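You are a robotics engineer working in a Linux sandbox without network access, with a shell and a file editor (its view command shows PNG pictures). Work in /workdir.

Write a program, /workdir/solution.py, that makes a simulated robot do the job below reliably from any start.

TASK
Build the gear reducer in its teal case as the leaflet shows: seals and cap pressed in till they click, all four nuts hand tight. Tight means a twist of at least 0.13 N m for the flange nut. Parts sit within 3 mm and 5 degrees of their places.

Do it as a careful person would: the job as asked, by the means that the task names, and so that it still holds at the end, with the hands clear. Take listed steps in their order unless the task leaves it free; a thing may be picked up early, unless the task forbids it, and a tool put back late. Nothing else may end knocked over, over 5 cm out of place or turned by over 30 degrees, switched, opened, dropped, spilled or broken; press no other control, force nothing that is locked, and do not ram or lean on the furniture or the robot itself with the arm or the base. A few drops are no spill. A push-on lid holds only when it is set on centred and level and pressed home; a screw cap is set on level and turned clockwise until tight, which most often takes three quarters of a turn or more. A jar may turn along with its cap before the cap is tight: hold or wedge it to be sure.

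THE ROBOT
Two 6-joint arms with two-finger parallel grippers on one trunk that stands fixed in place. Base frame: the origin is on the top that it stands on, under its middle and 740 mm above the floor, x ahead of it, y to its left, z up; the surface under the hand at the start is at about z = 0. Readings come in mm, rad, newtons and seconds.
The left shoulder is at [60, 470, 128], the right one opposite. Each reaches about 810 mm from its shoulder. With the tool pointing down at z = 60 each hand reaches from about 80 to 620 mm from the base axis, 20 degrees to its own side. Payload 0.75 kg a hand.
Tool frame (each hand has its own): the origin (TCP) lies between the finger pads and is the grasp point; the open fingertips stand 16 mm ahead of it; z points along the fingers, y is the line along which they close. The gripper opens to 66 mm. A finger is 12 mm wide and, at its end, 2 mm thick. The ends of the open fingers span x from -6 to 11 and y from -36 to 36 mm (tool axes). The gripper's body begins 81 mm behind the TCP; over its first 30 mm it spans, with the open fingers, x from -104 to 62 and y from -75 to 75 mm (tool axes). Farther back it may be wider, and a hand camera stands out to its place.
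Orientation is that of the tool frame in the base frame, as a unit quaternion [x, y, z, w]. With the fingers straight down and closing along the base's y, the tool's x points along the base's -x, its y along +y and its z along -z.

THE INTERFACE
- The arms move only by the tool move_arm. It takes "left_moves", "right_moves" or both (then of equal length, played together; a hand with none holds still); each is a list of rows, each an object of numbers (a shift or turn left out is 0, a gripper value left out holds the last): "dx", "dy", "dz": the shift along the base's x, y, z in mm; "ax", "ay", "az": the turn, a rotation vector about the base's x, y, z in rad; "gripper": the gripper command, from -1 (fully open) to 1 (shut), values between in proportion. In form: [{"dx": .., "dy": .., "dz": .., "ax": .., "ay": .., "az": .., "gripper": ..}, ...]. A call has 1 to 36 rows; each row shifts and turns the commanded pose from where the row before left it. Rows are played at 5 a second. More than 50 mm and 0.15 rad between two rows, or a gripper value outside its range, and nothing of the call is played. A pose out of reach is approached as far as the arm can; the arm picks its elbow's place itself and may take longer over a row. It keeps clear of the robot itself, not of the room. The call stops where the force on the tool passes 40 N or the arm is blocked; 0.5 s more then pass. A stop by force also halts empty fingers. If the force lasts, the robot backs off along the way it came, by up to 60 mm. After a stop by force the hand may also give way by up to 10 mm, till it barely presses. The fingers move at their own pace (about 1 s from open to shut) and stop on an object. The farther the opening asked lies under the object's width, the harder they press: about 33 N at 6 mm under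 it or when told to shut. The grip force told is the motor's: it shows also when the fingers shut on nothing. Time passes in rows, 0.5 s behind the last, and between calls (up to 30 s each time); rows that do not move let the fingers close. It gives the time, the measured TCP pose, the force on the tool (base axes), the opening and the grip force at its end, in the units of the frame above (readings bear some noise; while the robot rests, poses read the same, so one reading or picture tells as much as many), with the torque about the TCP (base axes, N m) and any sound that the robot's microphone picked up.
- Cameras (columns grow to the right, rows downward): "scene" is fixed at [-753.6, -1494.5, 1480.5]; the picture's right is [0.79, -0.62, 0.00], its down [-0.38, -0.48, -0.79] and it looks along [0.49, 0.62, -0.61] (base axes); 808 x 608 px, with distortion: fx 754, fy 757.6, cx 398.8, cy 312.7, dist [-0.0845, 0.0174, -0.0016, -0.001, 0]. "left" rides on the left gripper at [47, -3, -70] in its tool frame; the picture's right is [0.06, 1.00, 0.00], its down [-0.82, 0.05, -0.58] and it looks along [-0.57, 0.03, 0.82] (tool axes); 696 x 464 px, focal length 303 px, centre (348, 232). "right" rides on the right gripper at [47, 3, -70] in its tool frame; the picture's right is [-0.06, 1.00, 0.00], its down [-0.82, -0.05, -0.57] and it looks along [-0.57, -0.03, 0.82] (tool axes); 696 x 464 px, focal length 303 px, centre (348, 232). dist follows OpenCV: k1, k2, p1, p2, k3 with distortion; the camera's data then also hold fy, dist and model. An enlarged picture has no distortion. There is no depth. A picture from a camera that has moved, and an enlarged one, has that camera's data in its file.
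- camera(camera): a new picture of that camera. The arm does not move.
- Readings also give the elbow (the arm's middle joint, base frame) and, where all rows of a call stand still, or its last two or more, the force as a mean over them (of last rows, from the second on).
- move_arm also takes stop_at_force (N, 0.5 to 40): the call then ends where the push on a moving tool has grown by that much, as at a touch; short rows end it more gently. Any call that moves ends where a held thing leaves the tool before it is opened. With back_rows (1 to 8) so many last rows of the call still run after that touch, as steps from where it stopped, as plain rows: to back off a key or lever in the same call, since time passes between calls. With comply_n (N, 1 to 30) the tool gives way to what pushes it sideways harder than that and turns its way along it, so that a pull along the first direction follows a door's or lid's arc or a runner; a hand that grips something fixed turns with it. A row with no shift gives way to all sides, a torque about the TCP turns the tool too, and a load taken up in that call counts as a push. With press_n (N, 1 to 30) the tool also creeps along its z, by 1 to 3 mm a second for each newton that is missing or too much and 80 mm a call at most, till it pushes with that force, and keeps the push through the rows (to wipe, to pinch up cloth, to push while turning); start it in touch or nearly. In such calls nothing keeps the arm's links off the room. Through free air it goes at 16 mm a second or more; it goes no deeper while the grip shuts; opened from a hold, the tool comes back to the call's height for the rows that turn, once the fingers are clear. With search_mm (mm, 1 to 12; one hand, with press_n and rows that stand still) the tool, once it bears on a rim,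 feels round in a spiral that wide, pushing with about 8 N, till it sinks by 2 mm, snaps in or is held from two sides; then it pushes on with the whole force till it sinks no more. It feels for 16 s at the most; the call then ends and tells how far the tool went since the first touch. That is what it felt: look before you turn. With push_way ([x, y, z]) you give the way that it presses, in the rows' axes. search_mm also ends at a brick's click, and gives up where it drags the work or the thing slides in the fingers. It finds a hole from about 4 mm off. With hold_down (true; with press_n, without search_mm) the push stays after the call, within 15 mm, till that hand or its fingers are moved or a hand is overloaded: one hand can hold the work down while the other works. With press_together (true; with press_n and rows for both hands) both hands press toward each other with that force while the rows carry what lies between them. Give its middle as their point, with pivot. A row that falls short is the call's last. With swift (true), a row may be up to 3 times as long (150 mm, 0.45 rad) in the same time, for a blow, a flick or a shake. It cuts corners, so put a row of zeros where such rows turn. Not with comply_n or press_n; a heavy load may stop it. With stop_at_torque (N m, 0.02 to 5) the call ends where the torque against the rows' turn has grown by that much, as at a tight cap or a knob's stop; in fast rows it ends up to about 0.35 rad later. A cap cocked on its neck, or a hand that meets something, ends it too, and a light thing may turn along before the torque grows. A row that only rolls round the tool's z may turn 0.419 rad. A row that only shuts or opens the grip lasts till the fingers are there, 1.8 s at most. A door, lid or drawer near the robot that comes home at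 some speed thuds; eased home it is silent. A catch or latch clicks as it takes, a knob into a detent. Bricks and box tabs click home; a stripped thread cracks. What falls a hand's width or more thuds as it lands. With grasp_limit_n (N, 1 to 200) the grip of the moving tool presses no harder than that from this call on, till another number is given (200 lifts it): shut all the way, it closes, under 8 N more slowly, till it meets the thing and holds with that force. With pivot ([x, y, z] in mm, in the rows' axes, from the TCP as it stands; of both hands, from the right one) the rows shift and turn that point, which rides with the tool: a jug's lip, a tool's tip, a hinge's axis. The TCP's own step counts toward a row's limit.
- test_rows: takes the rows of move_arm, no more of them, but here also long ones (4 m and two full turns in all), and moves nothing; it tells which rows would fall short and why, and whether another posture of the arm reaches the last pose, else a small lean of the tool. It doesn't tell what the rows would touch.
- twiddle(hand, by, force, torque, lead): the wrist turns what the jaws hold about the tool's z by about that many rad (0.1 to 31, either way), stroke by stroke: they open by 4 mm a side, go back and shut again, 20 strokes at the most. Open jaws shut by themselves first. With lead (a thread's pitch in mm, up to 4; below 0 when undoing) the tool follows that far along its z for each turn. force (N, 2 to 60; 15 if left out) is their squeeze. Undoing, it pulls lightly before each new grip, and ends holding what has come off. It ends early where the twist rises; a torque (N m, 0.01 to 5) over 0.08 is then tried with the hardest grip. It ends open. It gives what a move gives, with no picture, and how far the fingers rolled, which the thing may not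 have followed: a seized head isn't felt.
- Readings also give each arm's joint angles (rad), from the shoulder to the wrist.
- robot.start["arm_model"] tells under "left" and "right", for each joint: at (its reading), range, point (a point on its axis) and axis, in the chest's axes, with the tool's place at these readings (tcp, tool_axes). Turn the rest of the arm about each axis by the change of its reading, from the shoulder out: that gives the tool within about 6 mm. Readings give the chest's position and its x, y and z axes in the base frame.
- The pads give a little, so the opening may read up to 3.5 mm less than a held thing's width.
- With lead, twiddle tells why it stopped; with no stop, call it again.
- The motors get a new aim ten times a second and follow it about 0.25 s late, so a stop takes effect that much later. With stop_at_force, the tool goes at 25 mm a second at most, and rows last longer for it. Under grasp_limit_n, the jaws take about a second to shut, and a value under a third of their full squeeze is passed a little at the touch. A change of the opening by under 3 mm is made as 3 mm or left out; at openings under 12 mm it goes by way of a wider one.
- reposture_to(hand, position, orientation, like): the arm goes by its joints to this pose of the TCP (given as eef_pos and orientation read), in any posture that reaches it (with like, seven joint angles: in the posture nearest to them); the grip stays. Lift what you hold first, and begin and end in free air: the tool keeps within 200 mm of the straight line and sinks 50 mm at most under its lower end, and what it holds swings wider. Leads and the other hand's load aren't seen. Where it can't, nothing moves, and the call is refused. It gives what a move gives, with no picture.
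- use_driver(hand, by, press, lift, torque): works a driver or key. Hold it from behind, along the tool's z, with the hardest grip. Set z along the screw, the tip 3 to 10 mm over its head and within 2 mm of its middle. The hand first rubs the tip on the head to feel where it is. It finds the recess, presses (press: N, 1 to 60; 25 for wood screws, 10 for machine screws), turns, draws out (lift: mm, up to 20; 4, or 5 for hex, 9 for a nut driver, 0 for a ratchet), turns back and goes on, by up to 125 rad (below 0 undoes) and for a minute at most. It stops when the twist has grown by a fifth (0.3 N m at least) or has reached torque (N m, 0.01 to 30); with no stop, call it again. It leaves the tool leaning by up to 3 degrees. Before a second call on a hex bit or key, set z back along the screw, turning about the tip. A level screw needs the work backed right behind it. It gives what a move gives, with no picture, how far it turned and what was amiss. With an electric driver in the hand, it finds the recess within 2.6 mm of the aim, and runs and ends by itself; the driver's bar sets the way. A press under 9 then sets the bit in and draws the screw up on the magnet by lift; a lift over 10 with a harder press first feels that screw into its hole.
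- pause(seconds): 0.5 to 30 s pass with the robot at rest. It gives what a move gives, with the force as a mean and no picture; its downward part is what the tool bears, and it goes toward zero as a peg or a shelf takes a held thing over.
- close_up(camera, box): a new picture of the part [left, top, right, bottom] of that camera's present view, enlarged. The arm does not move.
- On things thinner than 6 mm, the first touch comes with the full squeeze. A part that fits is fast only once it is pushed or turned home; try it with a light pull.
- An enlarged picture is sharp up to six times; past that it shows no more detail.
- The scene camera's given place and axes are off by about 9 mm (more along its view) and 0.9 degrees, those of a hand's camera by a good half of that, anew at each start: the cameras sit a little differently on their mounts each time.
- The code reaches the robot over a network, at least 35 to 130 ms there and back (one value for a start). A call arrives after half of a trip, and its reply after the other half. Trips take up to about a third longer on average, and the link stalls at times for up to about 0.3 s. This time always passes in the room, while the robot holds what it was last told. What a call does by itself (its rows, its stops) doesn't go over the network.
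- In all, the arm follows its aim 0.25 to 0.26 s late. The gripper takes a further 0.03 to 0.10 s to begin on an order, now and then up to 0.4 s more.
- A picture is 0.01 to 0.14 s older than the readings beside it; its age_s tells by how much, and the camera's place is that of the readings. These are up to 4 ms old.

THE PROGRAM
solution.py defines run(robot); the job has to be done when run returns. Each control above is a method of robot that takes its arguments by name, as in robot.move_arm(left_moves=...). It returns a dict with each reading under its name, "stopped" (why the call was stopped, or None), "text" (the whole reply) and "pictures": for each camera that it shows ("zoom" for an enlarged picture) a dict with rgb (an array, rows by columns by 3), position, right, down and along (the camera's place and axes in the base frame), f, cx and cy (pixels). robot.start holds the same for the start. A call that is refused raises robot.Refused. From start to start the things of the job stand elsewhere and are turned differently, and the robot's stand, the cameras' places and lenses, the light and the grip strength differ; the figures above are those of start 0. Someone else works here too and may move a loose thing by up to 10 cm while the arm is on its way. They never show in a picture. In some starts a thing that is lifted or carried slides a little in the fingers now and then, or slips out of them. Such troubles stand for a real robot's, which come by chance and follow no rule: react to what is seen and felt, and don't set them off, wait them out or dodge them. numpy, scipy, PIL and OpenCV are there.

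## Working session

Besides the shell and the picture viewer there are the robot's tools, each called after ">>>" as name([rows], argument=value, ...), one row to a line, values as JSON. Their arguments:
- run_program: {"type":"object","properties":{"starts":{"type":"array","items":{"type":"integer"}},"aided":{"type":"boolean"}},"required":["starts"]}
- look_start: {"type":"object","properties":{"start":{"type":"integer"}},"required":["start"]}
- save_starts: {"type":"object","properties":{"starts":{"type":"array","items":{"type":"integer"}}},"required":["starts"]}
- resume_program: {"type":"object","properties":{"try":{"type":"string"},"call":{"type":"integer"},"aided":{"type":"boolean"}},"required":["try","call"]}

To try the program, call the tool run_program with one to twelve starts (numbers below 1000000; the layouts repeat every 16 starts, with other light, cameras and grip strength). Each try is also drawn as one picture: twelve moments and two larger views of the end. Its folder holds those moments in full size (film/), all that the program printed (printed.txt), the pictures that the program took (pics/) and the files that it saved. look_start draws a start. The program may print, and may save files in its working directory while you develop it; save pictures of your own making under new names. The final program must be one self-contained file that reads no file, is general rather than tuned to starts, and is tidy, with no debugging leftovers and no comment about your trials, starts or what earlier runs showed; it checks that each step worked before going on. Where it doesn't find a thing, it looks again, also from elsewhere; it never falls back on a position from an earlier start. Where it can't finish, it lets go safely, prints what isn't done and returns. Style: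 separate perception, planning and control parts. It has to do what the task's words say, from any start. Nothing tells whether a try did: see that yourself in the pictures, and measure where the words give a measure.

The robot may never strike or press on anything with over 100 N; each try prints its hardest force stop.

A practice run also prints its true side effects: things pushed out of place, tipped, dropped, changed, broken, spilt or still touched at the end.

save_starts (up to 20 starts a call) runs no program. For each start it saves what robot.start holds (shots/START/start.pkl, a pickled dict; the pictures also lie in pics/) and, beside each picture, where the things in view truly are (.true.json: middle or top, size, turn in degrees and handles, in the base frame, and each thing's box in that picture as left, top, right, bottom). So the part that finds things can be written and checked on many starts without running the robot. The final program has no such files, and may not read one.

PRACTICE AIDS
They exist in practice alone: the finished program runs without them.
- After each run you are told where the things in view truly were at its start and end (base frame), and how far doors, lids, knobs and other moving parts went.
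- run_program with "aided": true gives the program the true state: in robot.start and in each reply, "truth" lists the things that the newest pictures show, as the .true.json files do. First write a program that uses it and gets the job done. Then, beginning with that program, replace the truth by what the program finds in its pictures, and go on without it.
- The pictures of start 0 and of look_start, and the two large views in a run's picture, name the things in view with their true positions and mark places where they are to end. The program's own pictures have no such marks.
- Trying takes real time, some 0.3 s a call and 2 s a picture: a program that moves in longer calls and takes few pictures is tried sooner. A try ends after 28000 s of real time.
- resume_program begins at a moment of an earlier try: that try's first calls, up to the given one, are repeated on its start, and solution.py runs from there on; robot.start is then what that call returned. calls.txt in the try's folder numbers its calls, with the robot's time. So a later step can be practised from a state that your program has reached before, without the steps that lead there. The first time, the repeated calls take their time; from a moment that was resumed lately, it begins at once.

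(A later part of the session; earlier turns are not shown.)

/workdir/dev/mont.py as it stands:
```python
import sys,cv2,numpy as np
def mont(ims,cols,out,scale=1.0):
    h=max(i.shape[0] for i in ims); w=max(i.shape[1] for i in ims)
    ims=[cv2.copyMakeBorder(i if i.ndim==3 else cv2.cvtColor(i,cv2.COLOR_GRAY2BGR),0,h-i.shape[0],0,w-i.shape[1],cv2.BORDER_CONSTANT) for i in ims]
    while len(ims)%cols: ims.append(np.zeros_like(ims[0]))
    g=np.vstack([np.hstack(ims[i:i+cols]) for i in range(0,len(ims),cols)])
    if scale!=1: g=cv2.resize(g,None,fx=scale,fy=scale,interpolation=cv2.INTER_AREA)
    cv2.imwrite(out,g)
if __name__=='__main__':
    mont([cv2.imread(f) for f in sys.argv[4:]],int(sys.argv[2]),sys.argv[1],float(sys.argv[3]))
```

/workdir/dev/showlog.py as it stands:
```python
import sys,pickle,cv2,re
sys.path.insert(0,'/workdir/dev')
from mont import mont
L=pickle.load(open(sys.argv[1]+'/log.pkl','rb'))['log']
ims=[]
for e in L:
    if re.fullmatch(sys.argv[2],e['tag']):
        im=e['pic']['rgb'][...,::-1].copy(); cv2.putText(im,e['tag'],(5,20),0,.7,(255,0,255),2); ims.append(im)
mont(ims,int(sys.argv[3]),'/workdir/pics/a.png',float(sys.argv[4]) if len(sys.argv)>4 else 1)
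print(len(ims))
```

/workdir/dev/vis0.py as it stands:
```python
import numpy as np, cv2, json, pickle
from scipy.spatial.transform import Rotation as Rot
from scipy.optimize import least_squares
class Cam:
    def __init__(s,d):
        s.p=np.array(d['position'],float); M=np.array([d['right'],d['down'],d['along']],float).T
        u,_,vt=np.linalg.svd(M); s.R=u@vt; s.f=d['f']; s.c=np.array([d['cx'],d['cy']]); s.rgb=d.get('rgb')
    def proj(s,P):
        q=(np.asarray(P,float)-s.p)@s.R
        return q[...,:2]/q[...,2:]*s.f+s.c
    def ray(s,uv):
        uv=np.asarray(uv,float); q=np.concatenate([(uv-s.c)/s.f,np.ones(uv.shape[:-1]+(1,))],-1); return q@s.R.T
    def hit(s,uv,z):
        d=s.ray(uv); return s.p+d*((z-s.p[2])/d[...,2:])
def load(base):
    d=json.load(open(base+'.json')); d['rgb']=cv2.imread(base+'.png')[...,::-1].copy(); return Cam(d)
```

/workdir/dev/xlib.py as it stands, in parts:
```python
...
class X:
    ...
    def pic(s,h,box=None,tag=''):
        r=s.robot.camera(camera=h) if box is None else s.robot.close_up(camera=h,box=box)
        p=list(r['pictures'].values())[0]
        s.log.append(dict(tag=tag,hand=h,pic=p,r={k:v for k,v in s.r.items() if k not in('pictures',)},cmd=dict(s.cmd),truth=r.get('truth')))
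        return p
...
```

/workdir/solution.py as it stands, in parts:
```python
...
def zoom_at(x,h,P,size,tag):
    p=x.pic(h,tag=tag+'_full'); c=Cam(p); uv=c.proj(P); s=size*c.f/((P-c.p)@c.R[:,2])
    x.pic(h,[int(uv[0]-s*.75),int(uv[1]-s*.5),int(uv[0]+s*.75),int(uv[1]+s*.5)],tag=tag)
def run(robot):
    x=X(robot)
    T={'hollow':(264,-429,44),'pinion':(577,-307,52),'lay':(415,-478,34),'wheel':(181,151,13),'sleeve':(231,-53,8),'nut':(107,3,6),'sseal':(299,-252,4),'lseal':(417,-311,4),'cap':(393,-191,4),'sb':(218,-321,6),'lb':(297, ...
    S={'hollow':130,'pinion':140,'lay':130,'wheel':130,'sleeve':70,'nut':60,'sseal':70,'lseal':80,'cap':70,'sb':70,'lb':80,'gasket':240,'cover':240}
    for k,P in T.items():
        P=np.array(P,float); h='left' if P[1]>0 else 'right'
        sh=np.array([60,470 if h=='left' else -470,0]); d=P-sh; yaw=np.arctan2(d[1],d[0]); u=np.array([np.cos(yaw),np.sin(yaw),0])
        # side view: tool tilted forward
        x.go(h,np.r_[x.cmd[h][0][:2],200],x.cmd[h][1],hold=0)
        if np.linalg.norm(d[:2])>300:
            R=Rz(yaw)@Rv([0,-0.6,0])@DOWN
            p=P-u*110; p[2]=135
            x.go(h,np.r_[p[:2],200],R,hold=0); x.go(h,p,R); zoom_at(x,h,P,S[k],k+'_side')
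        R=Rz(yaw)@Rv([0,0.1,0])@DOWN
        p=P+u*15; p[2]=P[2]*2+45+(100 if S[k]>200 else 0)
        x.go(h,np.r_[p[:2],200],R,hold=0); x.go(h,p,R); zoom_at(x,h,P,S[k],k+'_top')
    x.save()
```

View /workdir/pics/a.png

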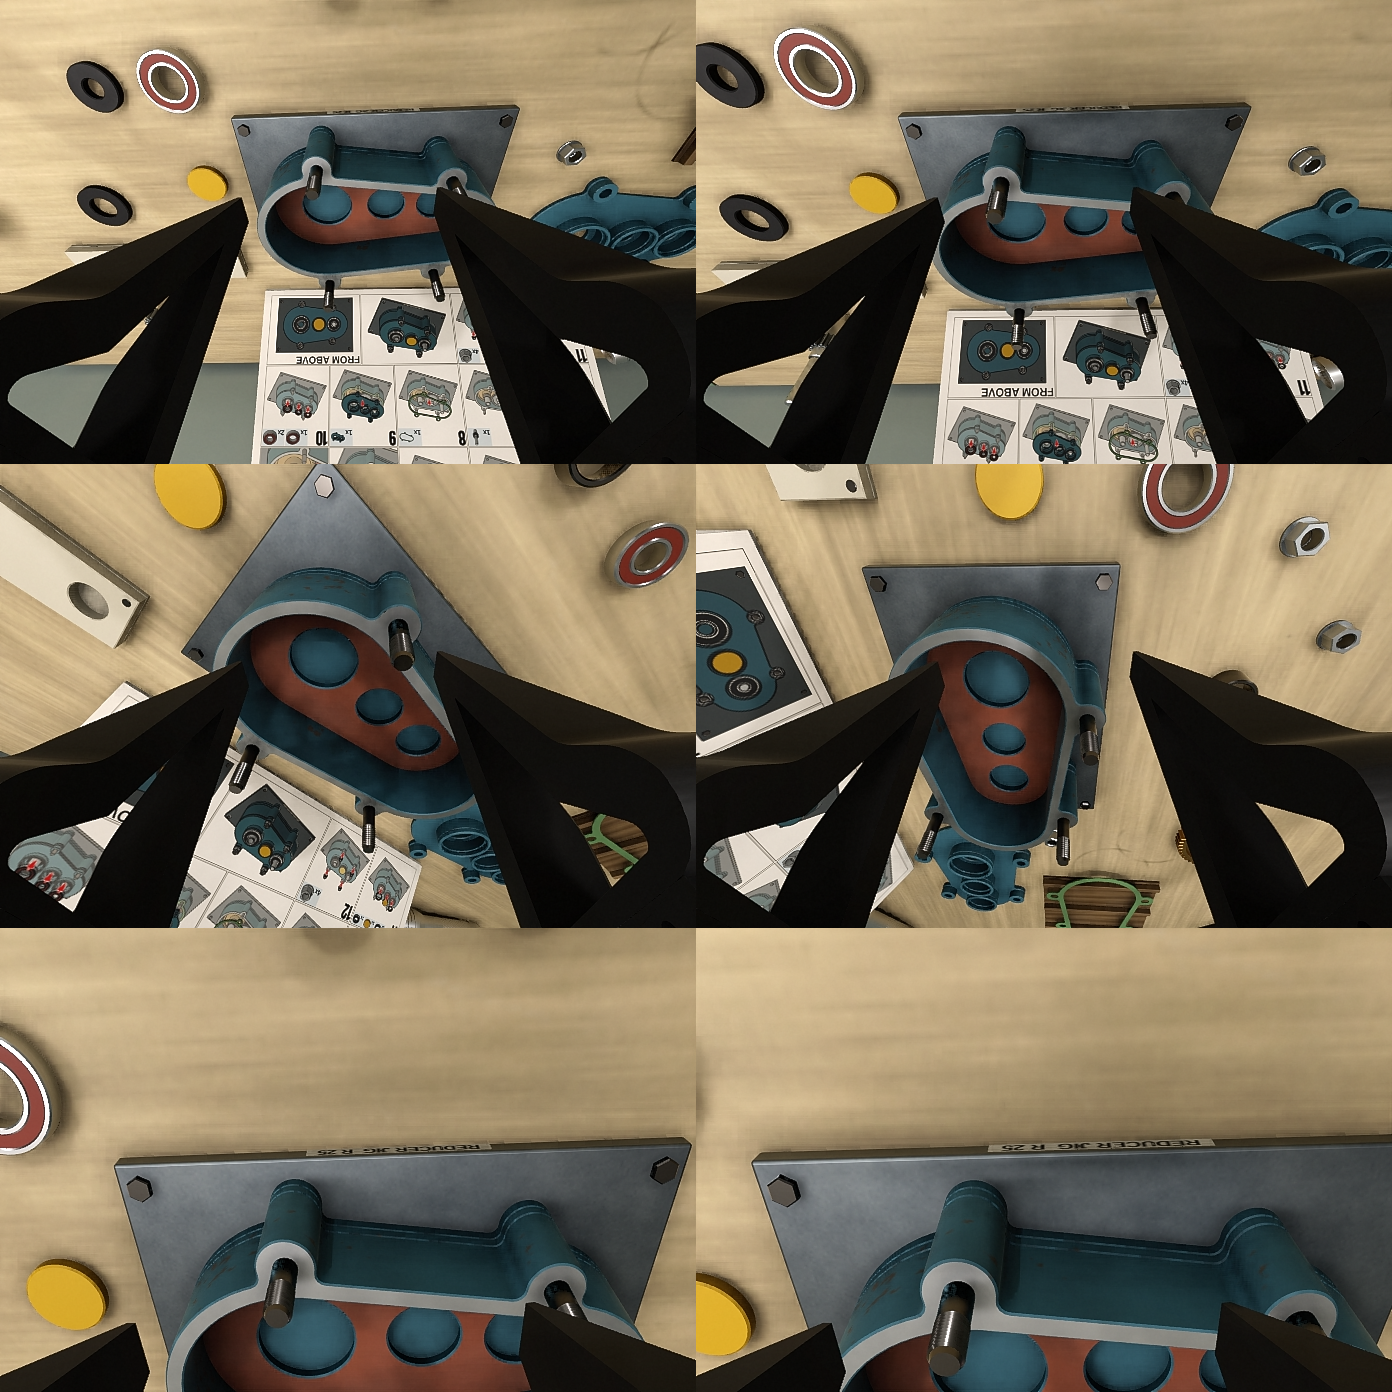

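```bash
cd /workdir; python3 - <<'E'
s=open('solution.py').read()
s=s.replace("x.pic(h,[int(uv[0]-s*.75),int(uv[1]-s*.5),int(uv[0]+s*.75),int(uv[1]+s*.5)],tag=tag)","s=min(s,460); uv=np.clip(uv,[s*.75,s*.5],[696-s*.75,464-s*.5]); x.pic(h,[int(uv[0]-s*.75),int(uv[1]-s*.5),int(uv[0]+s*.75),int(uv[1]+s*.5)],tag=tag)")
s=s.replace("p=P+u*15;","p=P-u*10;")
open('solution.py','w').write(s)
E
```

```text
(no output)
```

>>> run_program(starts=[1], aided=true)

```text
start 1: the program ran to its end; ended at 80 s after 105 calls; force stops 0; side effects: none; picture: runs/006_start1/film.png
truly, at the start (base frame, mm): small ball bearing middle [218.0, -321.0, 6.0], turned -48.0 degrees; small ball bearing middle [91.0, -186.0, 6.0], turned 10.0 degrees; large ball bearing middle [189.0, -414.0, 6.0], turned -106.0 degrees; small ball bearing middle [231.0, 17.0, 6.0], turned -39.0 degrees; small ball bearing middle [77.0, -124.0, 6.0], turned -49.0 degrees; large ball bearing middle [297.0, -187.0, 6.0], turned 86.0 degrees; input pinion shaft middle [577.0, -307.0, 52.0], turned 108.0 degrees; layshaft gear middle [415.0, -478.0, 34.0], turned 163.0 degrees; bronze output wheel middle [181.0, 151.0, 13.0], turned -154.0 degrees; spacer sleeve middle [231.0, -53.0, 8.0], turned -171.0 degrees; green gasket middle [305.0, 344.0, 11.0], turned -90.0 degrees; gear case cover middle [475.0, 251.0, 12.0], turned -90.0 degrees; small oil seal middle [299.0, -252.0, 4.0], turned -109.0 degrees; blind cap middle [393.0, -191.0, 4.0], turned 27.0 degrees; large oil seal middle [417.0, -311.0, 4.0], turned 18.0 degrees; flange nut middle [107.0, 3.0, 6.0], turned 139.0 degrees
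truly, at the end (base frame, mm): small ball bearing middle [218.0, -321.0, 6.0], turned -48.0 degrees; small ball bearing middle [91.0, -186.0, 6.0], turned 10.0 degrees; large ball bearing middle [189.0, -414.0, 6.0], turned -106.0 degrees; small ball bearing middle [231.0, 17.0, 6.0], turned -39.0 degrees; small ball bearing middle [77.0, -124.0, 6.0], turned -49.0 degrees; large ball bearing middle [297.0, -187.0, 6.0], turned 86.0 degrees; input pinion shaft middle [577.0, -307.0, 52.0], turned 108.0 degrees; layshaft gear middle [415.0, -478.0, 34.0], turned 163.0 degrees; bronze output wheel middle [181.0, 151.0, 13.0], turned -154.0 degrees; spacer sleeve middle [231.0, -53.0, 8.0], turned -171.0 degrees; green gasket middle [305.0, 344.0, 11.0], turned -90.0 degrees; gear case cover middle [475.0, 251.0, 12.0], turned -90.0 degrees; small oil seal middle [299.0, -252.0, 4.0], turned -109.0 degrees; blind cap middle [393.0, -191.0, 4.0], turned 27.0 degrees; large oil seal middle [417.0, -311.0, 4.0], turned 18.0 degrees; flange nut middle [107.0, 3.0, 6.0], turned 139.0 degrees
STOP stopped in row 8 (left hand): the arm was blocked (upper arm on something outside); the commanded pose is now the measured one
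STOP stopped in row 2 (left hand): the arm was blocked (upper arm on something outside); the commanded pose is now the measured one
STOP stopped in row 2 (left hand): the arm was blocked (upper arm on something outside); the commanded pose is now the measured one
STOP stopped in row 2 (left hand): the arm was blocked (upper arm on something outside); the commanded pose is now the measured one
STOP stopped in row 2 (left hand): the arm was blocked (upper arm on something outside); the commanded pose is now the measured one
STOP stopped in row 2 (left hand): the arm was blocked (upper arm on something outside); the commanded pose is now the measured one
STOP stopped in row 2 (left hand): the arm was blocked (upper arm on something outside); the commanded pose is now the measured one
STOP stopped in row 2 (left hand): the arm was blocked (upper arm on something outside); the commanded pose is now the measured one
```

```bash
cd /workdir; python3 dev/showlog.py runs/006_start1 '(hollow|pinion|lay|wheel)_(side|top)' 2
```

```text
7
```

View /workdir/pics/a.png

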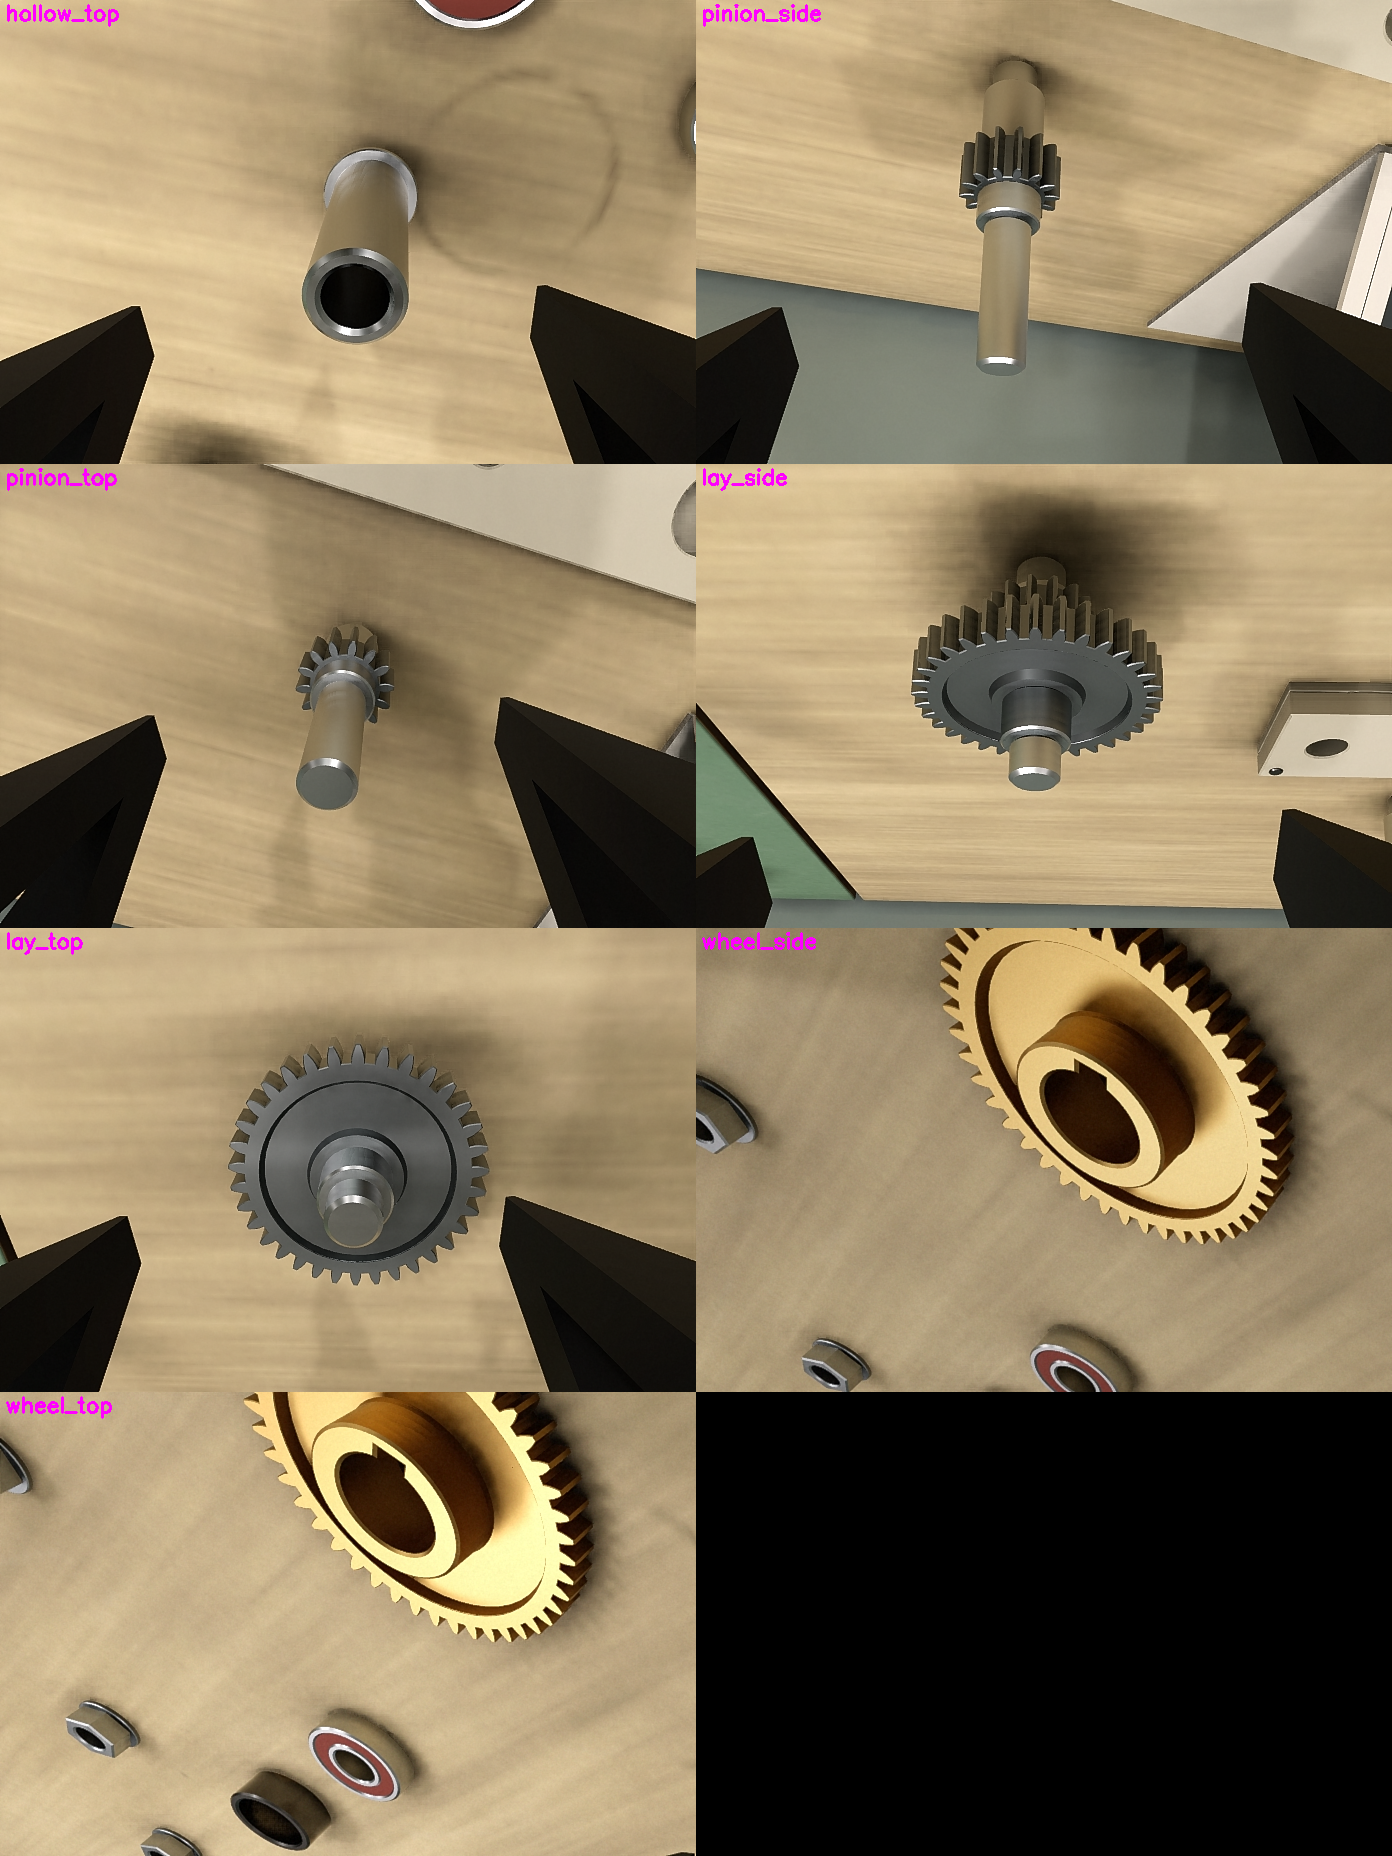

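View /workdir/runs/006_start1/film.png

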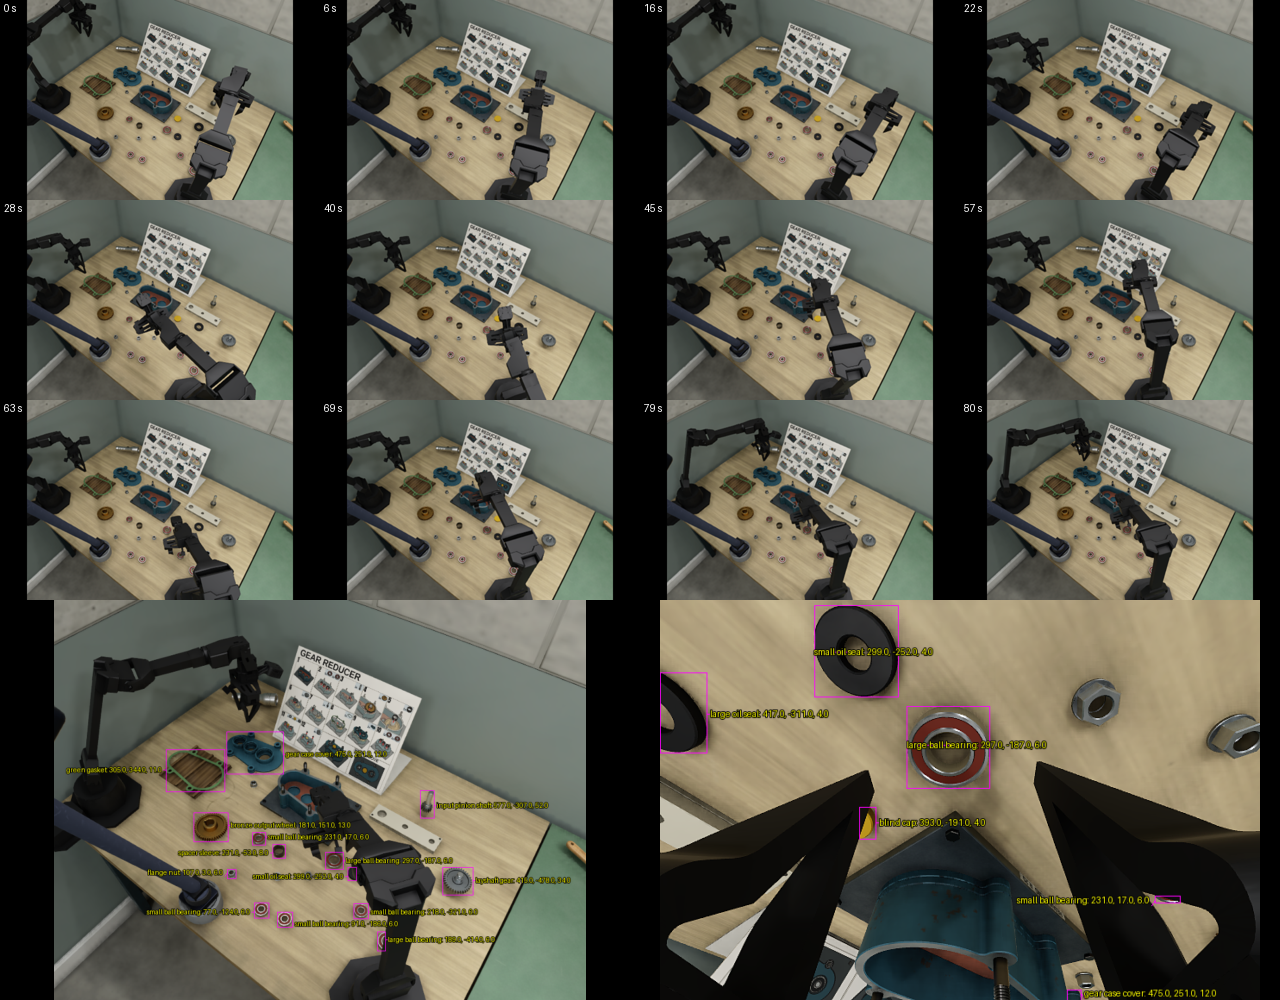

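```bash
cd /workdir; python3 - <<'E'
import pickle
L=pickle.load(open('runs/006_start1/log.pkl','rb'))['log']
for e in L:
    if e['hand']=='left' and 'full' in e['tag']: r=e['r']; print(e['tag'],r['left_eef_pos'],r['left_elbow'],r['left_joint angles'],r['stopped'])
E
python3 dev/showlog.py runs/006_start1 '(sleeve|nut|sseal|cap|sb|lb)_(side|top)' 3 0.75
```

```text
wheel_side_full [247.2, 346.2, 193.7] [-65.0, 526.1, 402.0] [0.417, -0.66, 0.0, 2.3, 0.202, 1.203, -0.302] stopped in row 2 (left hand): the arm was blocked (upper arm on something outside); the commanded pose is now the measured one
wheel_top_full [253.1, 343.4, 187.5] [-56.9, 525.1, 404.9] [0.436, -0.632, 0.0, 2.302, 0.18, 1.173, -0.188] stopped in row 2 (left hand): the arm was blocked (upper arm on something outside); the commanded pose is now the measured one
nut_side_full [254.4, 343.8, 195.7] [-56.9, 525.1, 404.9] [0.436, -0.632, 0.0, 2.276, 0.175, 1.197, -0.154] stopped in row 2 (left hand): the arm was blocked (upper arm on something outside); the commanded pose is now the measured one
nut_top_full [256.3, 346.7, 195.7] [-56.9, 525.1, 404.9] [0.436, -0.632, 0.0, 2.272, 0.155, 1.197, -0.126] stopped in row 2 (left hand): the arm was blocked (upper arm on something outside); the commanded pose is now the measured one
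gasket_top_full [296.8, 347.8, 171.2] [52.2, 474.0, 434.0] [0.476, -0.223, 0.0, 2.009, 0.0, 1.449, -0.002] None
cover_side_full [377.8, 304.6, 139.0] [37.0, 481.9, 432.9] [0.476, -0.281, 0.0, 2.297, 0.01, 0.524, -0.023] None
cover_top_full [470.0, 258.6, 168.9] [221.9, 385.8, 373.9] [0.476, 0.442, 0.0, 1.152, -0.003, 1.653, -0.012] None
11
```

View /workdir/pics/a.png

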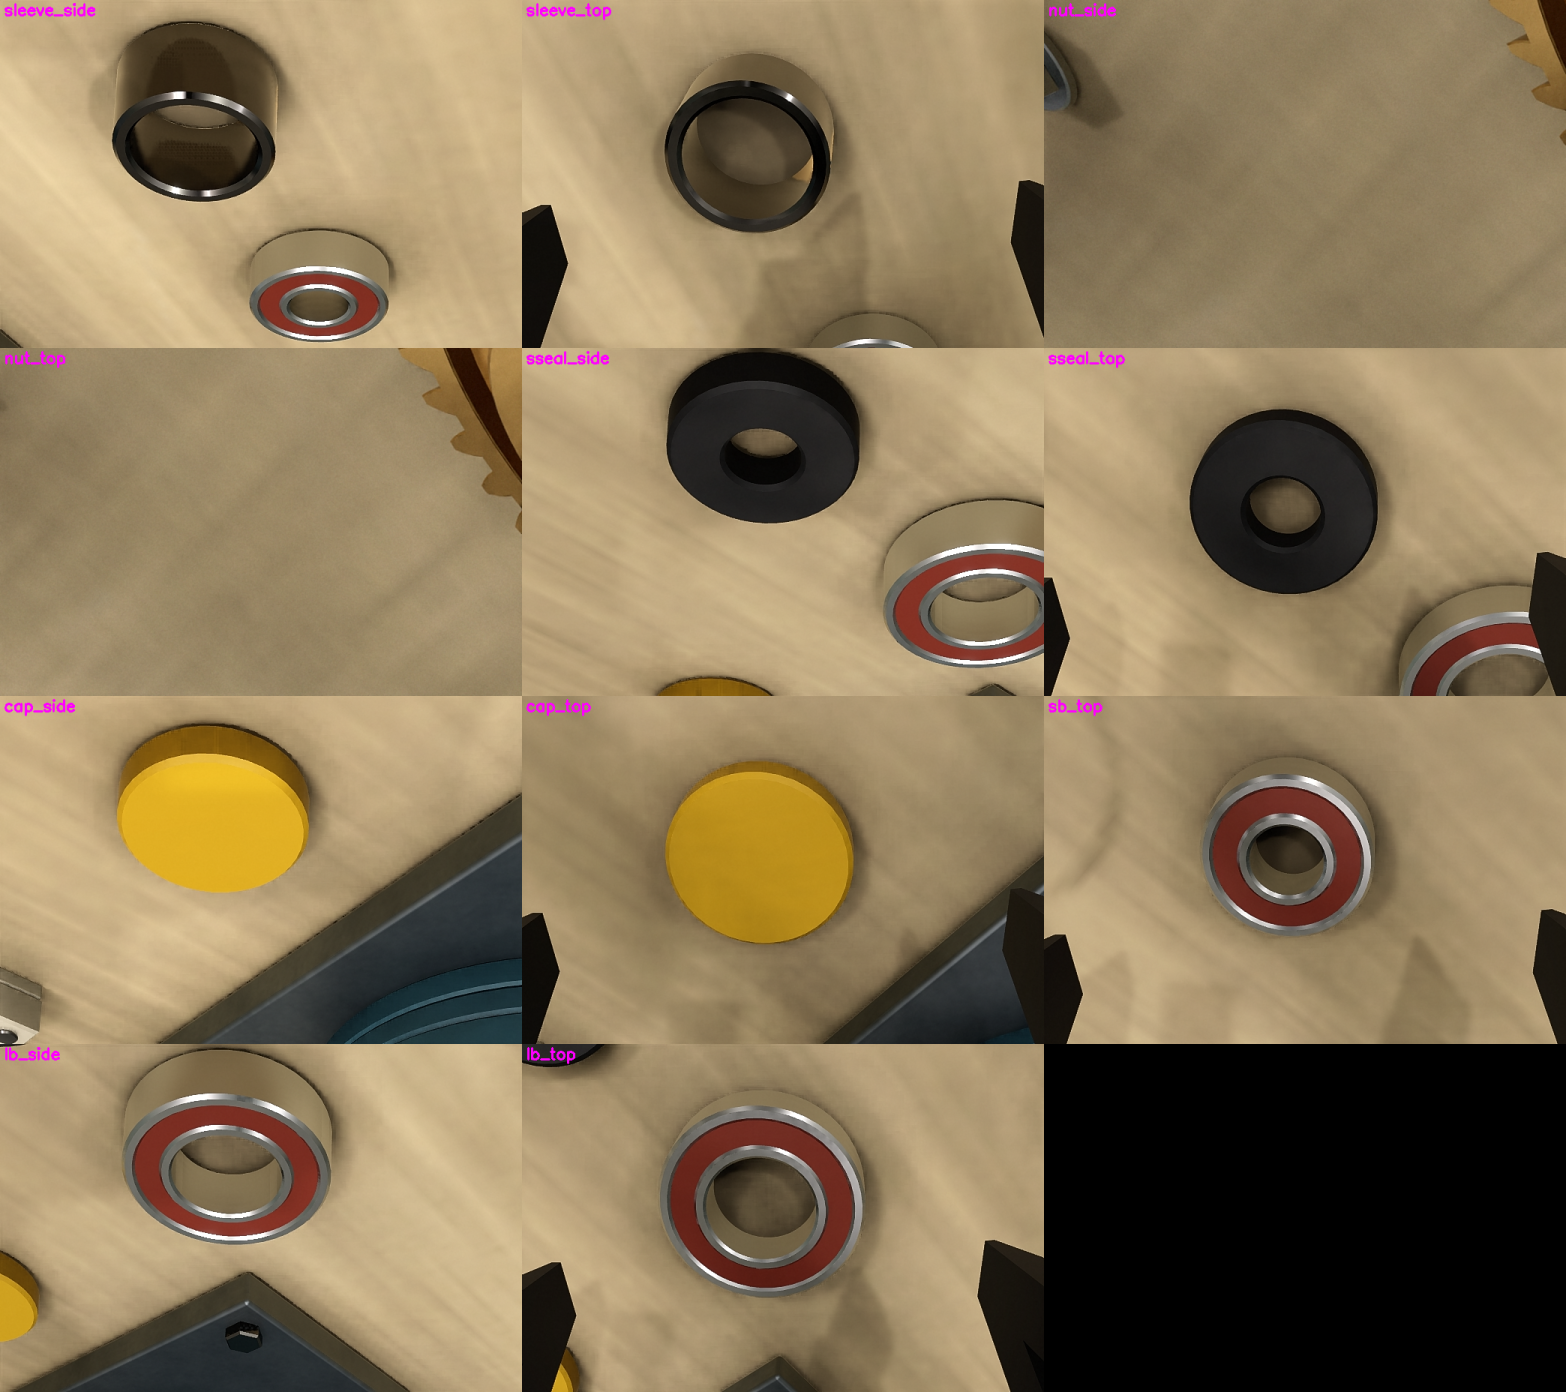

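```bash
cd /workdir; cat > dev/casefit.py <<'E'
import sys; sys.path.insert(0,'/workdir/dev')
from vis0 import *
from mont import mont
def chans(rgb):
    l=np.log(cv2.GaussianBlur(rgb.astype(np.float32),(0,0),0.6)+12)
    return np.dstack([l.mean(2),l[...,0]-l[...,1],l[...,1]-l[...,2]])
def circle(c,r,z,n,a0=0,a1=2*np.pi):
    a=a0+(np.arange(n)+.5)/n*(a1-a0); N=np.c_[np.cos(a),np.sin(a),0*a]
    return np.array([c[0],c[1],z])+r*N,N
def line(p,q,N,n):
    t=(np.arange(n)+.5)[:,None]/n; return np.array(p)*(1-t)+np.array(q)*t,np.tile(N,(n,1)).astype(float)
def oval(y1,r1,y2,r2,z):
    b=np.arcsin((r1-r2)/(y2-y1)); L=[circle((0,y1),r1,z,50,np.pi-b,2*np.pi+b),circle((0,y2),r2,z,36,b,np.pi-b)]
    for s in(1,-1):
        N=np.array([s*np.cos(b),np.sin(b),0]); L.append(line([0,y1,z]+r1*N,[0,y2,z]+r2*N,N,24))
    return np.vstack([l[0] for l in L]),np.vstack([l[1] for l in L])
G0=dict(rl=24.,rs=18.,zf=19.,zr=60.,y1=-58.,ri1=51.,ro1=57.,y2=48.,ri2=39.,ro2=45.,sx1=62.,sy1=-58.,sx2=49.5,sy2=45.,rb=11.5,px=81.,py0=-132.,py1=107.,zp=10.,yo=-58.,yi=48.)
def model(g):
    E=[]
    for y,r in((g['yo'],g['rl']),(0,g['rs']),(g['yi'],g['rs'])): E.append(circle((0,y),r,g['zf'],36)+((0,1,0),.4))
    E.append(oval(g['y1'],g['ri1'],g['y2'],g['ri2'],g['zr'])+((0,1,0),.2))
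    P,N=oval(g['y1'],g['ro1'],g['y2'],g['ro2'],g['zr']); k=model.k if hasattr(model,'k') else None
    S=[(s*g['sx1'],g['sy1']) for s in(1,-1)]+[(s*g['sx2'],g['sy2']) for s in(1,-1)]
    if k is None: k=model.k=np.min([np.hypot(*(P[:,:2]-s).T) for s in S],0)>20
    E.append((P[k],N[k],(0,-1,0),.15))
    for s in S:
        a=0 if s[0]>0 else np.pi; E.append(circle(s,g['rb'],g['zr'],10,a-1.4,a+1.4)+((0,-1,0),.15))
    px,a,b,z=g['px'],g['py0'],g['py1'],g['zp']
    for p,q,N,n in(([px,a,z],[px,b,z],[1,0,0],40),([-px,a,z],[-px,b,z],[-1,0,0],40),([-px,a,z],[px,a,z],[0,-1,0],28),([-px,b,z],[px,b,z],[0,1,0],28)):
        E.append(line(p,q,N,n)+((0,.5,1),.15))
    P=np.vstack([e[0] for e in E]);N=np.vstack([e[1] for e in E]);W=np.vstack([np.tile(e[2],(len(e[0]),1)) for e in E]);th=np.concatenate([np.full(len(e[0]),e[3]) for e in E])
    return P,N,W.astype(np.float32),th
def wall(g,P):
    def sd(y1,r1,y2,r2):
        t=np.linspace(0,1,30); return (np.hypot(P[...,0,None],P[...,1,None]-(y1+t*(y2-y1)))-(r1+t*(r2-r1))).min(-1)
    m=(sd(g['y1'],g['ri1'],g['y2'],g['ri2'])>0)&(sd(g['y1'],g['ro1'],g['y2'],g['ro2'])<0)
    for s in(1,-1):
        m|=np.hypot(P[...,0]-s*g['sx1'],P[...,1]-g['sy1'])<g['rb']; m|=np.hypot(P[...,0]-s*g['sx2'],P[...,1]-g['sy2'])<g['rb']
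    return m
def visible(g,P,C):
    d=C-P; t=np.linspace(0.03,1,25)[None,:,None]*((g['zr']-P[:,2])/d[:,2])[:,None,None]
    return ~(wall(g,P[:,None]+t*d[:,None]).any(1)&(P[:,2]<g['zr']-1))
def measure(cam,ch,P,N,W,th,reach,vis):
    uv=cam.proj(P); T=np.cross([0,0,1],N); t=cam.proj(P+T*.1)-uv; t/=np.linalg.norm(t,axis=1,keepdims=True); n=np.c_[t[:,1],-t[:,0]]
    n*=np.sign(((cam.proj(P+N*.1)-uv)*n).sum(1))[:,None]
    s=np.arange(-reach-2,reach+2.1,.5); acc=0
    for o in(-1,0,1):
        q=(uv+t*o)[:,None]+s[None,:,None]*n[:,None]; acc=acc+cv2.remap(ch,q[...,0].astype(np.float32),q[...,1].astype(np.float32),cv2.INTER_LINEAR,borderMode=cv2.BORDER_REPLICATE)/3
    f=(acc*W[:,None]).sum(2); g=f[:,4:]-f[:,:-4]; s=s[2:-2]
    g=g*(acc[:,2:-2,0]>3.35)
    i=np.clip((g*(1-.3*(s/reach)**2)).argmax(1),1,len(s)-2); r=np.arange(len(P)); a,b,c=g[r,i-1],g[r,i],g[r,i+1]
    off=s[i]+.5*np.clip(.5*(a-c)/np.minimum(a-2*b+c,-1e-6),-1,1)
    h,w=ch.shape[:2]; ok=vis&(b>th*.6)&(uv[:,0]>3)&(uv[:,0]<w-3)&(uv[:,1]>3)&(uv[:,1]<h-3)&(abs(off)<reach)
    return uv+off[:,None]*n,n,ok
def moved(c0,x):
    c=Cam.__new__(Cam); c.__dict__.update(c0.__dict__); c.R=Rot.from_rotvec(x[3:]).as_matrix()@c0.R
    c.p=Rot.from_rotvec(x[3:]).apply(c0.p)+x[:3]; return c
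def fitcam(cam,ch,g,reaches):
    P,N,W,th=model(g)
    for reach in reaches:
        m,n,ok=measure(cam,ch,P,N,W,th,reach,visible(g,P,cam.p))
        r=least_squares(lambda x:np.r_[((moved(cam,x).proj(P[ok])-m[ok])*n[ok]).sum(1),x[:3]/30,x[3:]/.1],np.zeros(6),loss='cauchy',f_scale=max(.5,reach/5),x_scale=[1,1,1,.01,.01,.01]); cam=moved(cam,r.x)
    return cam,m,n,ok,r.fun[:-6]
def coarse(cam,ch,g):
    P,N,W,th=model(g); v=visible(g,P,cam.p); best=None
    uv=cam.proj(P); n=cam.proj(P+N*2)-uv
    c2=cv2.GaussianBlur(ch,(0,0),2*cam.f/303)
    def samp(q): return cv2.remap(c2,q[...,0].astype(np.float32),q[...,1].astype(np.float32),cv2.INTER_LINEAR,borderMode=cv2.BORDER_REPLICATE)
    k=cam.f/303; D=np.array([(a,b) for a in np.arange(-45,46,2) for b in np.arange(-45,46,2)])*k
    sc=np.clip(((samp(uv[v]+n[v]+D[:,None])-samp(uv[v]-n[v]+D[:,None]))*W[v]).sum(2),-.4,.4).sum(1); d=D[sc.argmax()]
    c0=cam.proj(np.array([0,0,30.])); w=np.cross(cam.ray(c0+d)/np.linalg.norm(cam.ray(c0+d)),cam.ray(c0)/np.linalg.norm(cam.ray(c0)))
    c=moved(cam,np.zeros(6)); c.R=Rot.from_rotvec(w).as_matrix()@cam.R; return c
def draw(cam,g,m=None,ok=None):
    im=cam.rgb[...,::-1].copy(); P=model(g)[0]; v=visible(g,P,cam.p)
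    for u in cam.proj(P[v]): cv2.circle(im,tuple((u*16).astype(int)),16,(0,255,255),-1,cv2.LINE_AA,4)
    return im
if __name__=='__main__':
    L=pickle.load(open('runs/004_start1/log.pkl','rb'))['log']; g=dict(G0); O=np.array([413,-13,0.])
    cams=[Cam(e['pic']) for e in L[1:]]+[load('runs/002_start1/pics/008_zoom')]
    for c in cams: c.p=c.p-O
    cams[-1].p+=[11,12,0]
    chs=[chans(c.rgb) for c in cams]; ims=[]
    for i in range(len(cams)):
        c=coarse(cams[i],chs[i],g) if i<len(cams)-1 else cams[i]
        cams[i],m,n,ok,res=fitcam(c,chs[i],g,[12,10,8,6,4]); print(i,ok.sum(),np.median(abs(res)).round(2))
    keys=[k for k in g if k not in('yo',)]
    for reach in(6,4,3,2,2):
        P,N,W,th=model(g); M=[measure(c,ch,P,N,W,th,reach*(1+(c.f>400)),visible(g,P,c.p)) for c,ch in zip(cams,chs)]
        def fun(x):
            gg=dict(g); gg.update({k:g[k]+x[j] for j,k in enumerate(keys)}); P=model(gg)[0]; o=len(keys)
            return np.concatenate([((moved(c,x[o+6*i:o+6*i+6]).proj(P[ok])-m[ok])*n[ok]).sum(1) for i,(c,(m,n,ok)) in enumerate(zip(cams,M))]+[x[:o]*.1,[100*(gg['zp']-10)]])
        r=least_squares(fun,np.zeros(len(keys)+6*len(cams)),loss='cauchy',f_scale=reach/5,x_scale='jac',max_nfev=8)
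        g.update({k:g[k]+r.x[j] for j,k in enumerate(keys)}); cams=[moved(c,r.x[len(keys)+6*i:][:6]) for i,c in enumerate(cams)]
        print(np.median(abs(r.fun)),{k:round(float(v),2) for k,v in g.items()})
    pickle.dump((g,[(c.p,c.R) for c in cams]),open('dev/case_g.pkl','wb'))
    mont([draw(cams[i],g) for i in(0,4,7,18,21,len(cams)-1)],2,'pics/a.png')
E
time python3 dev/casefit.py
```

```text
0 239 0.67
1 139 0.57
2 209 0.64
3 105 0.94
4 293 0.46
5 155 0.33
6 310 0.38
7 65 0.71
8 185 0.53
9 44 0.11
10 150 0.76
11 0 nan
12 270 0.38
13 190 0.41
14 210 0.5
15 86 0.22
16 179 0.43
17 59 0.26
18 250 0.67
19 59 0.25
20 278 0.6
21 35 0.13
22 181 0.43
23 26 0.08
24 145 0.48
25 0 nan
26 276 0.58
27 109 0.53
28 276 0.71
0.40134434298390387 {'rl': 23.94, 'rs': 18.03, 'zf': 19.14, 'zr': 61.84, 'y1': -57.67, 'ri1': 50.84, 'ro1': 57.17, 'y2': 47.55, 'ri2': 37.17, 'ro2': 44.3, 'sx1': 62.96, 'sy1': -57.94, 'sx2': 50.5, 'sy2': 44.59, 'rb': 11.13, 'px': 81.32, 'py0': -132.1, 'py1': 106.17, 'zp': 9.96, 'yo': -58.0, 'yi': 47.67}
0.27544042975534866 {'rl': 23.92, 'rs': 17.94, 'zf': 19.66, 'zr': 62.48, 'y1': -57.49, 'ri1': 50.8, 'ro1': 57.16, 'y2': 47.09, 'ri2': 36.95, 'ro2': 44.2, 'sx1': 63.06, 'sy1': -57.71, 'sx2': 50.52, 'sy2': 44.08, 'rb': 11.02, 'px': 81.41, 'py0': -132.45, 'py1': 105.93, 'zp': 6.74, 'yo': -58.0, 'yi': 47.46}
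0.22355357646169538 {'rl': 24.02, 'rs': 17.94, 'zf': 19.88, 'zr': 62.83, 'y1': -57.37, 'ri1': 50.73, 'ro1': 57.05, 'y2': 47.05, 'ri2': 36.71, 'ro2': 43.95, 'sx1': 62.91, 'sy1': -57.34, 'sx2': 50.39, 'sy2': 43.57, 'rb': 11.01, 'px': 82.11, 'py0': -132.94, 'py1': 106.35, 'zp': 4.86, 'yo': -58.0, 'yi': 47.23}
0.19508104373807217 {'rl': 24.13, 'rs': 18.12, 'zf': 19.42, 'zr': 62.6, 'y1': -57.56, 'ri1': 50.92, 'ro1': 57.29, 'y2': 47.43, 'ri2': 36.83, 'ro2': 44.04, 'sx1': 63.19, 'sy1': -57.44, 'sx2': 50.59, 'sy2': 43.8, 'rb': 11.02, 'px': 82.85, 'py0': -133.59, 'py1': 107.18, 'zp': 3.8, 'yo': -58.0, 'yi': 47.61}
0.20246174931525518 {'rl': 24.13, 'rs': 18.12, 'zf': 19.42, 'zr': 62.6, 'y1': -57.56, 'ri1': 50.92, 'ro1': 57.29, 'y2': 47.43, 'ri2': 36.83, 'ro2': 44.04, 'sx1': 63.19, 'sy1': -57.44, 'sx2': 50.59, 'sy2': 43.8, 'rb': 11.02, 'px': 82.85, 'py0': -133.59, 'py1': 107.18, 'zp': 3.8, 'yo': -58.0, 'yi': 47.61}
numpy/_core/fromnumeric.py:3860: RuntimeWarning: Mean of empty slice.
  return _methods._mean(a, axis=axis, dtype=dtype,
numpy/_core/_methods.py:144: RuntimeWarning: invalid value encountered in scalar divide
  ret = ret.dtype.type(ret / rcount)

real	0m25.056s
user	0m29.966s
sys	0m0.594s
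```

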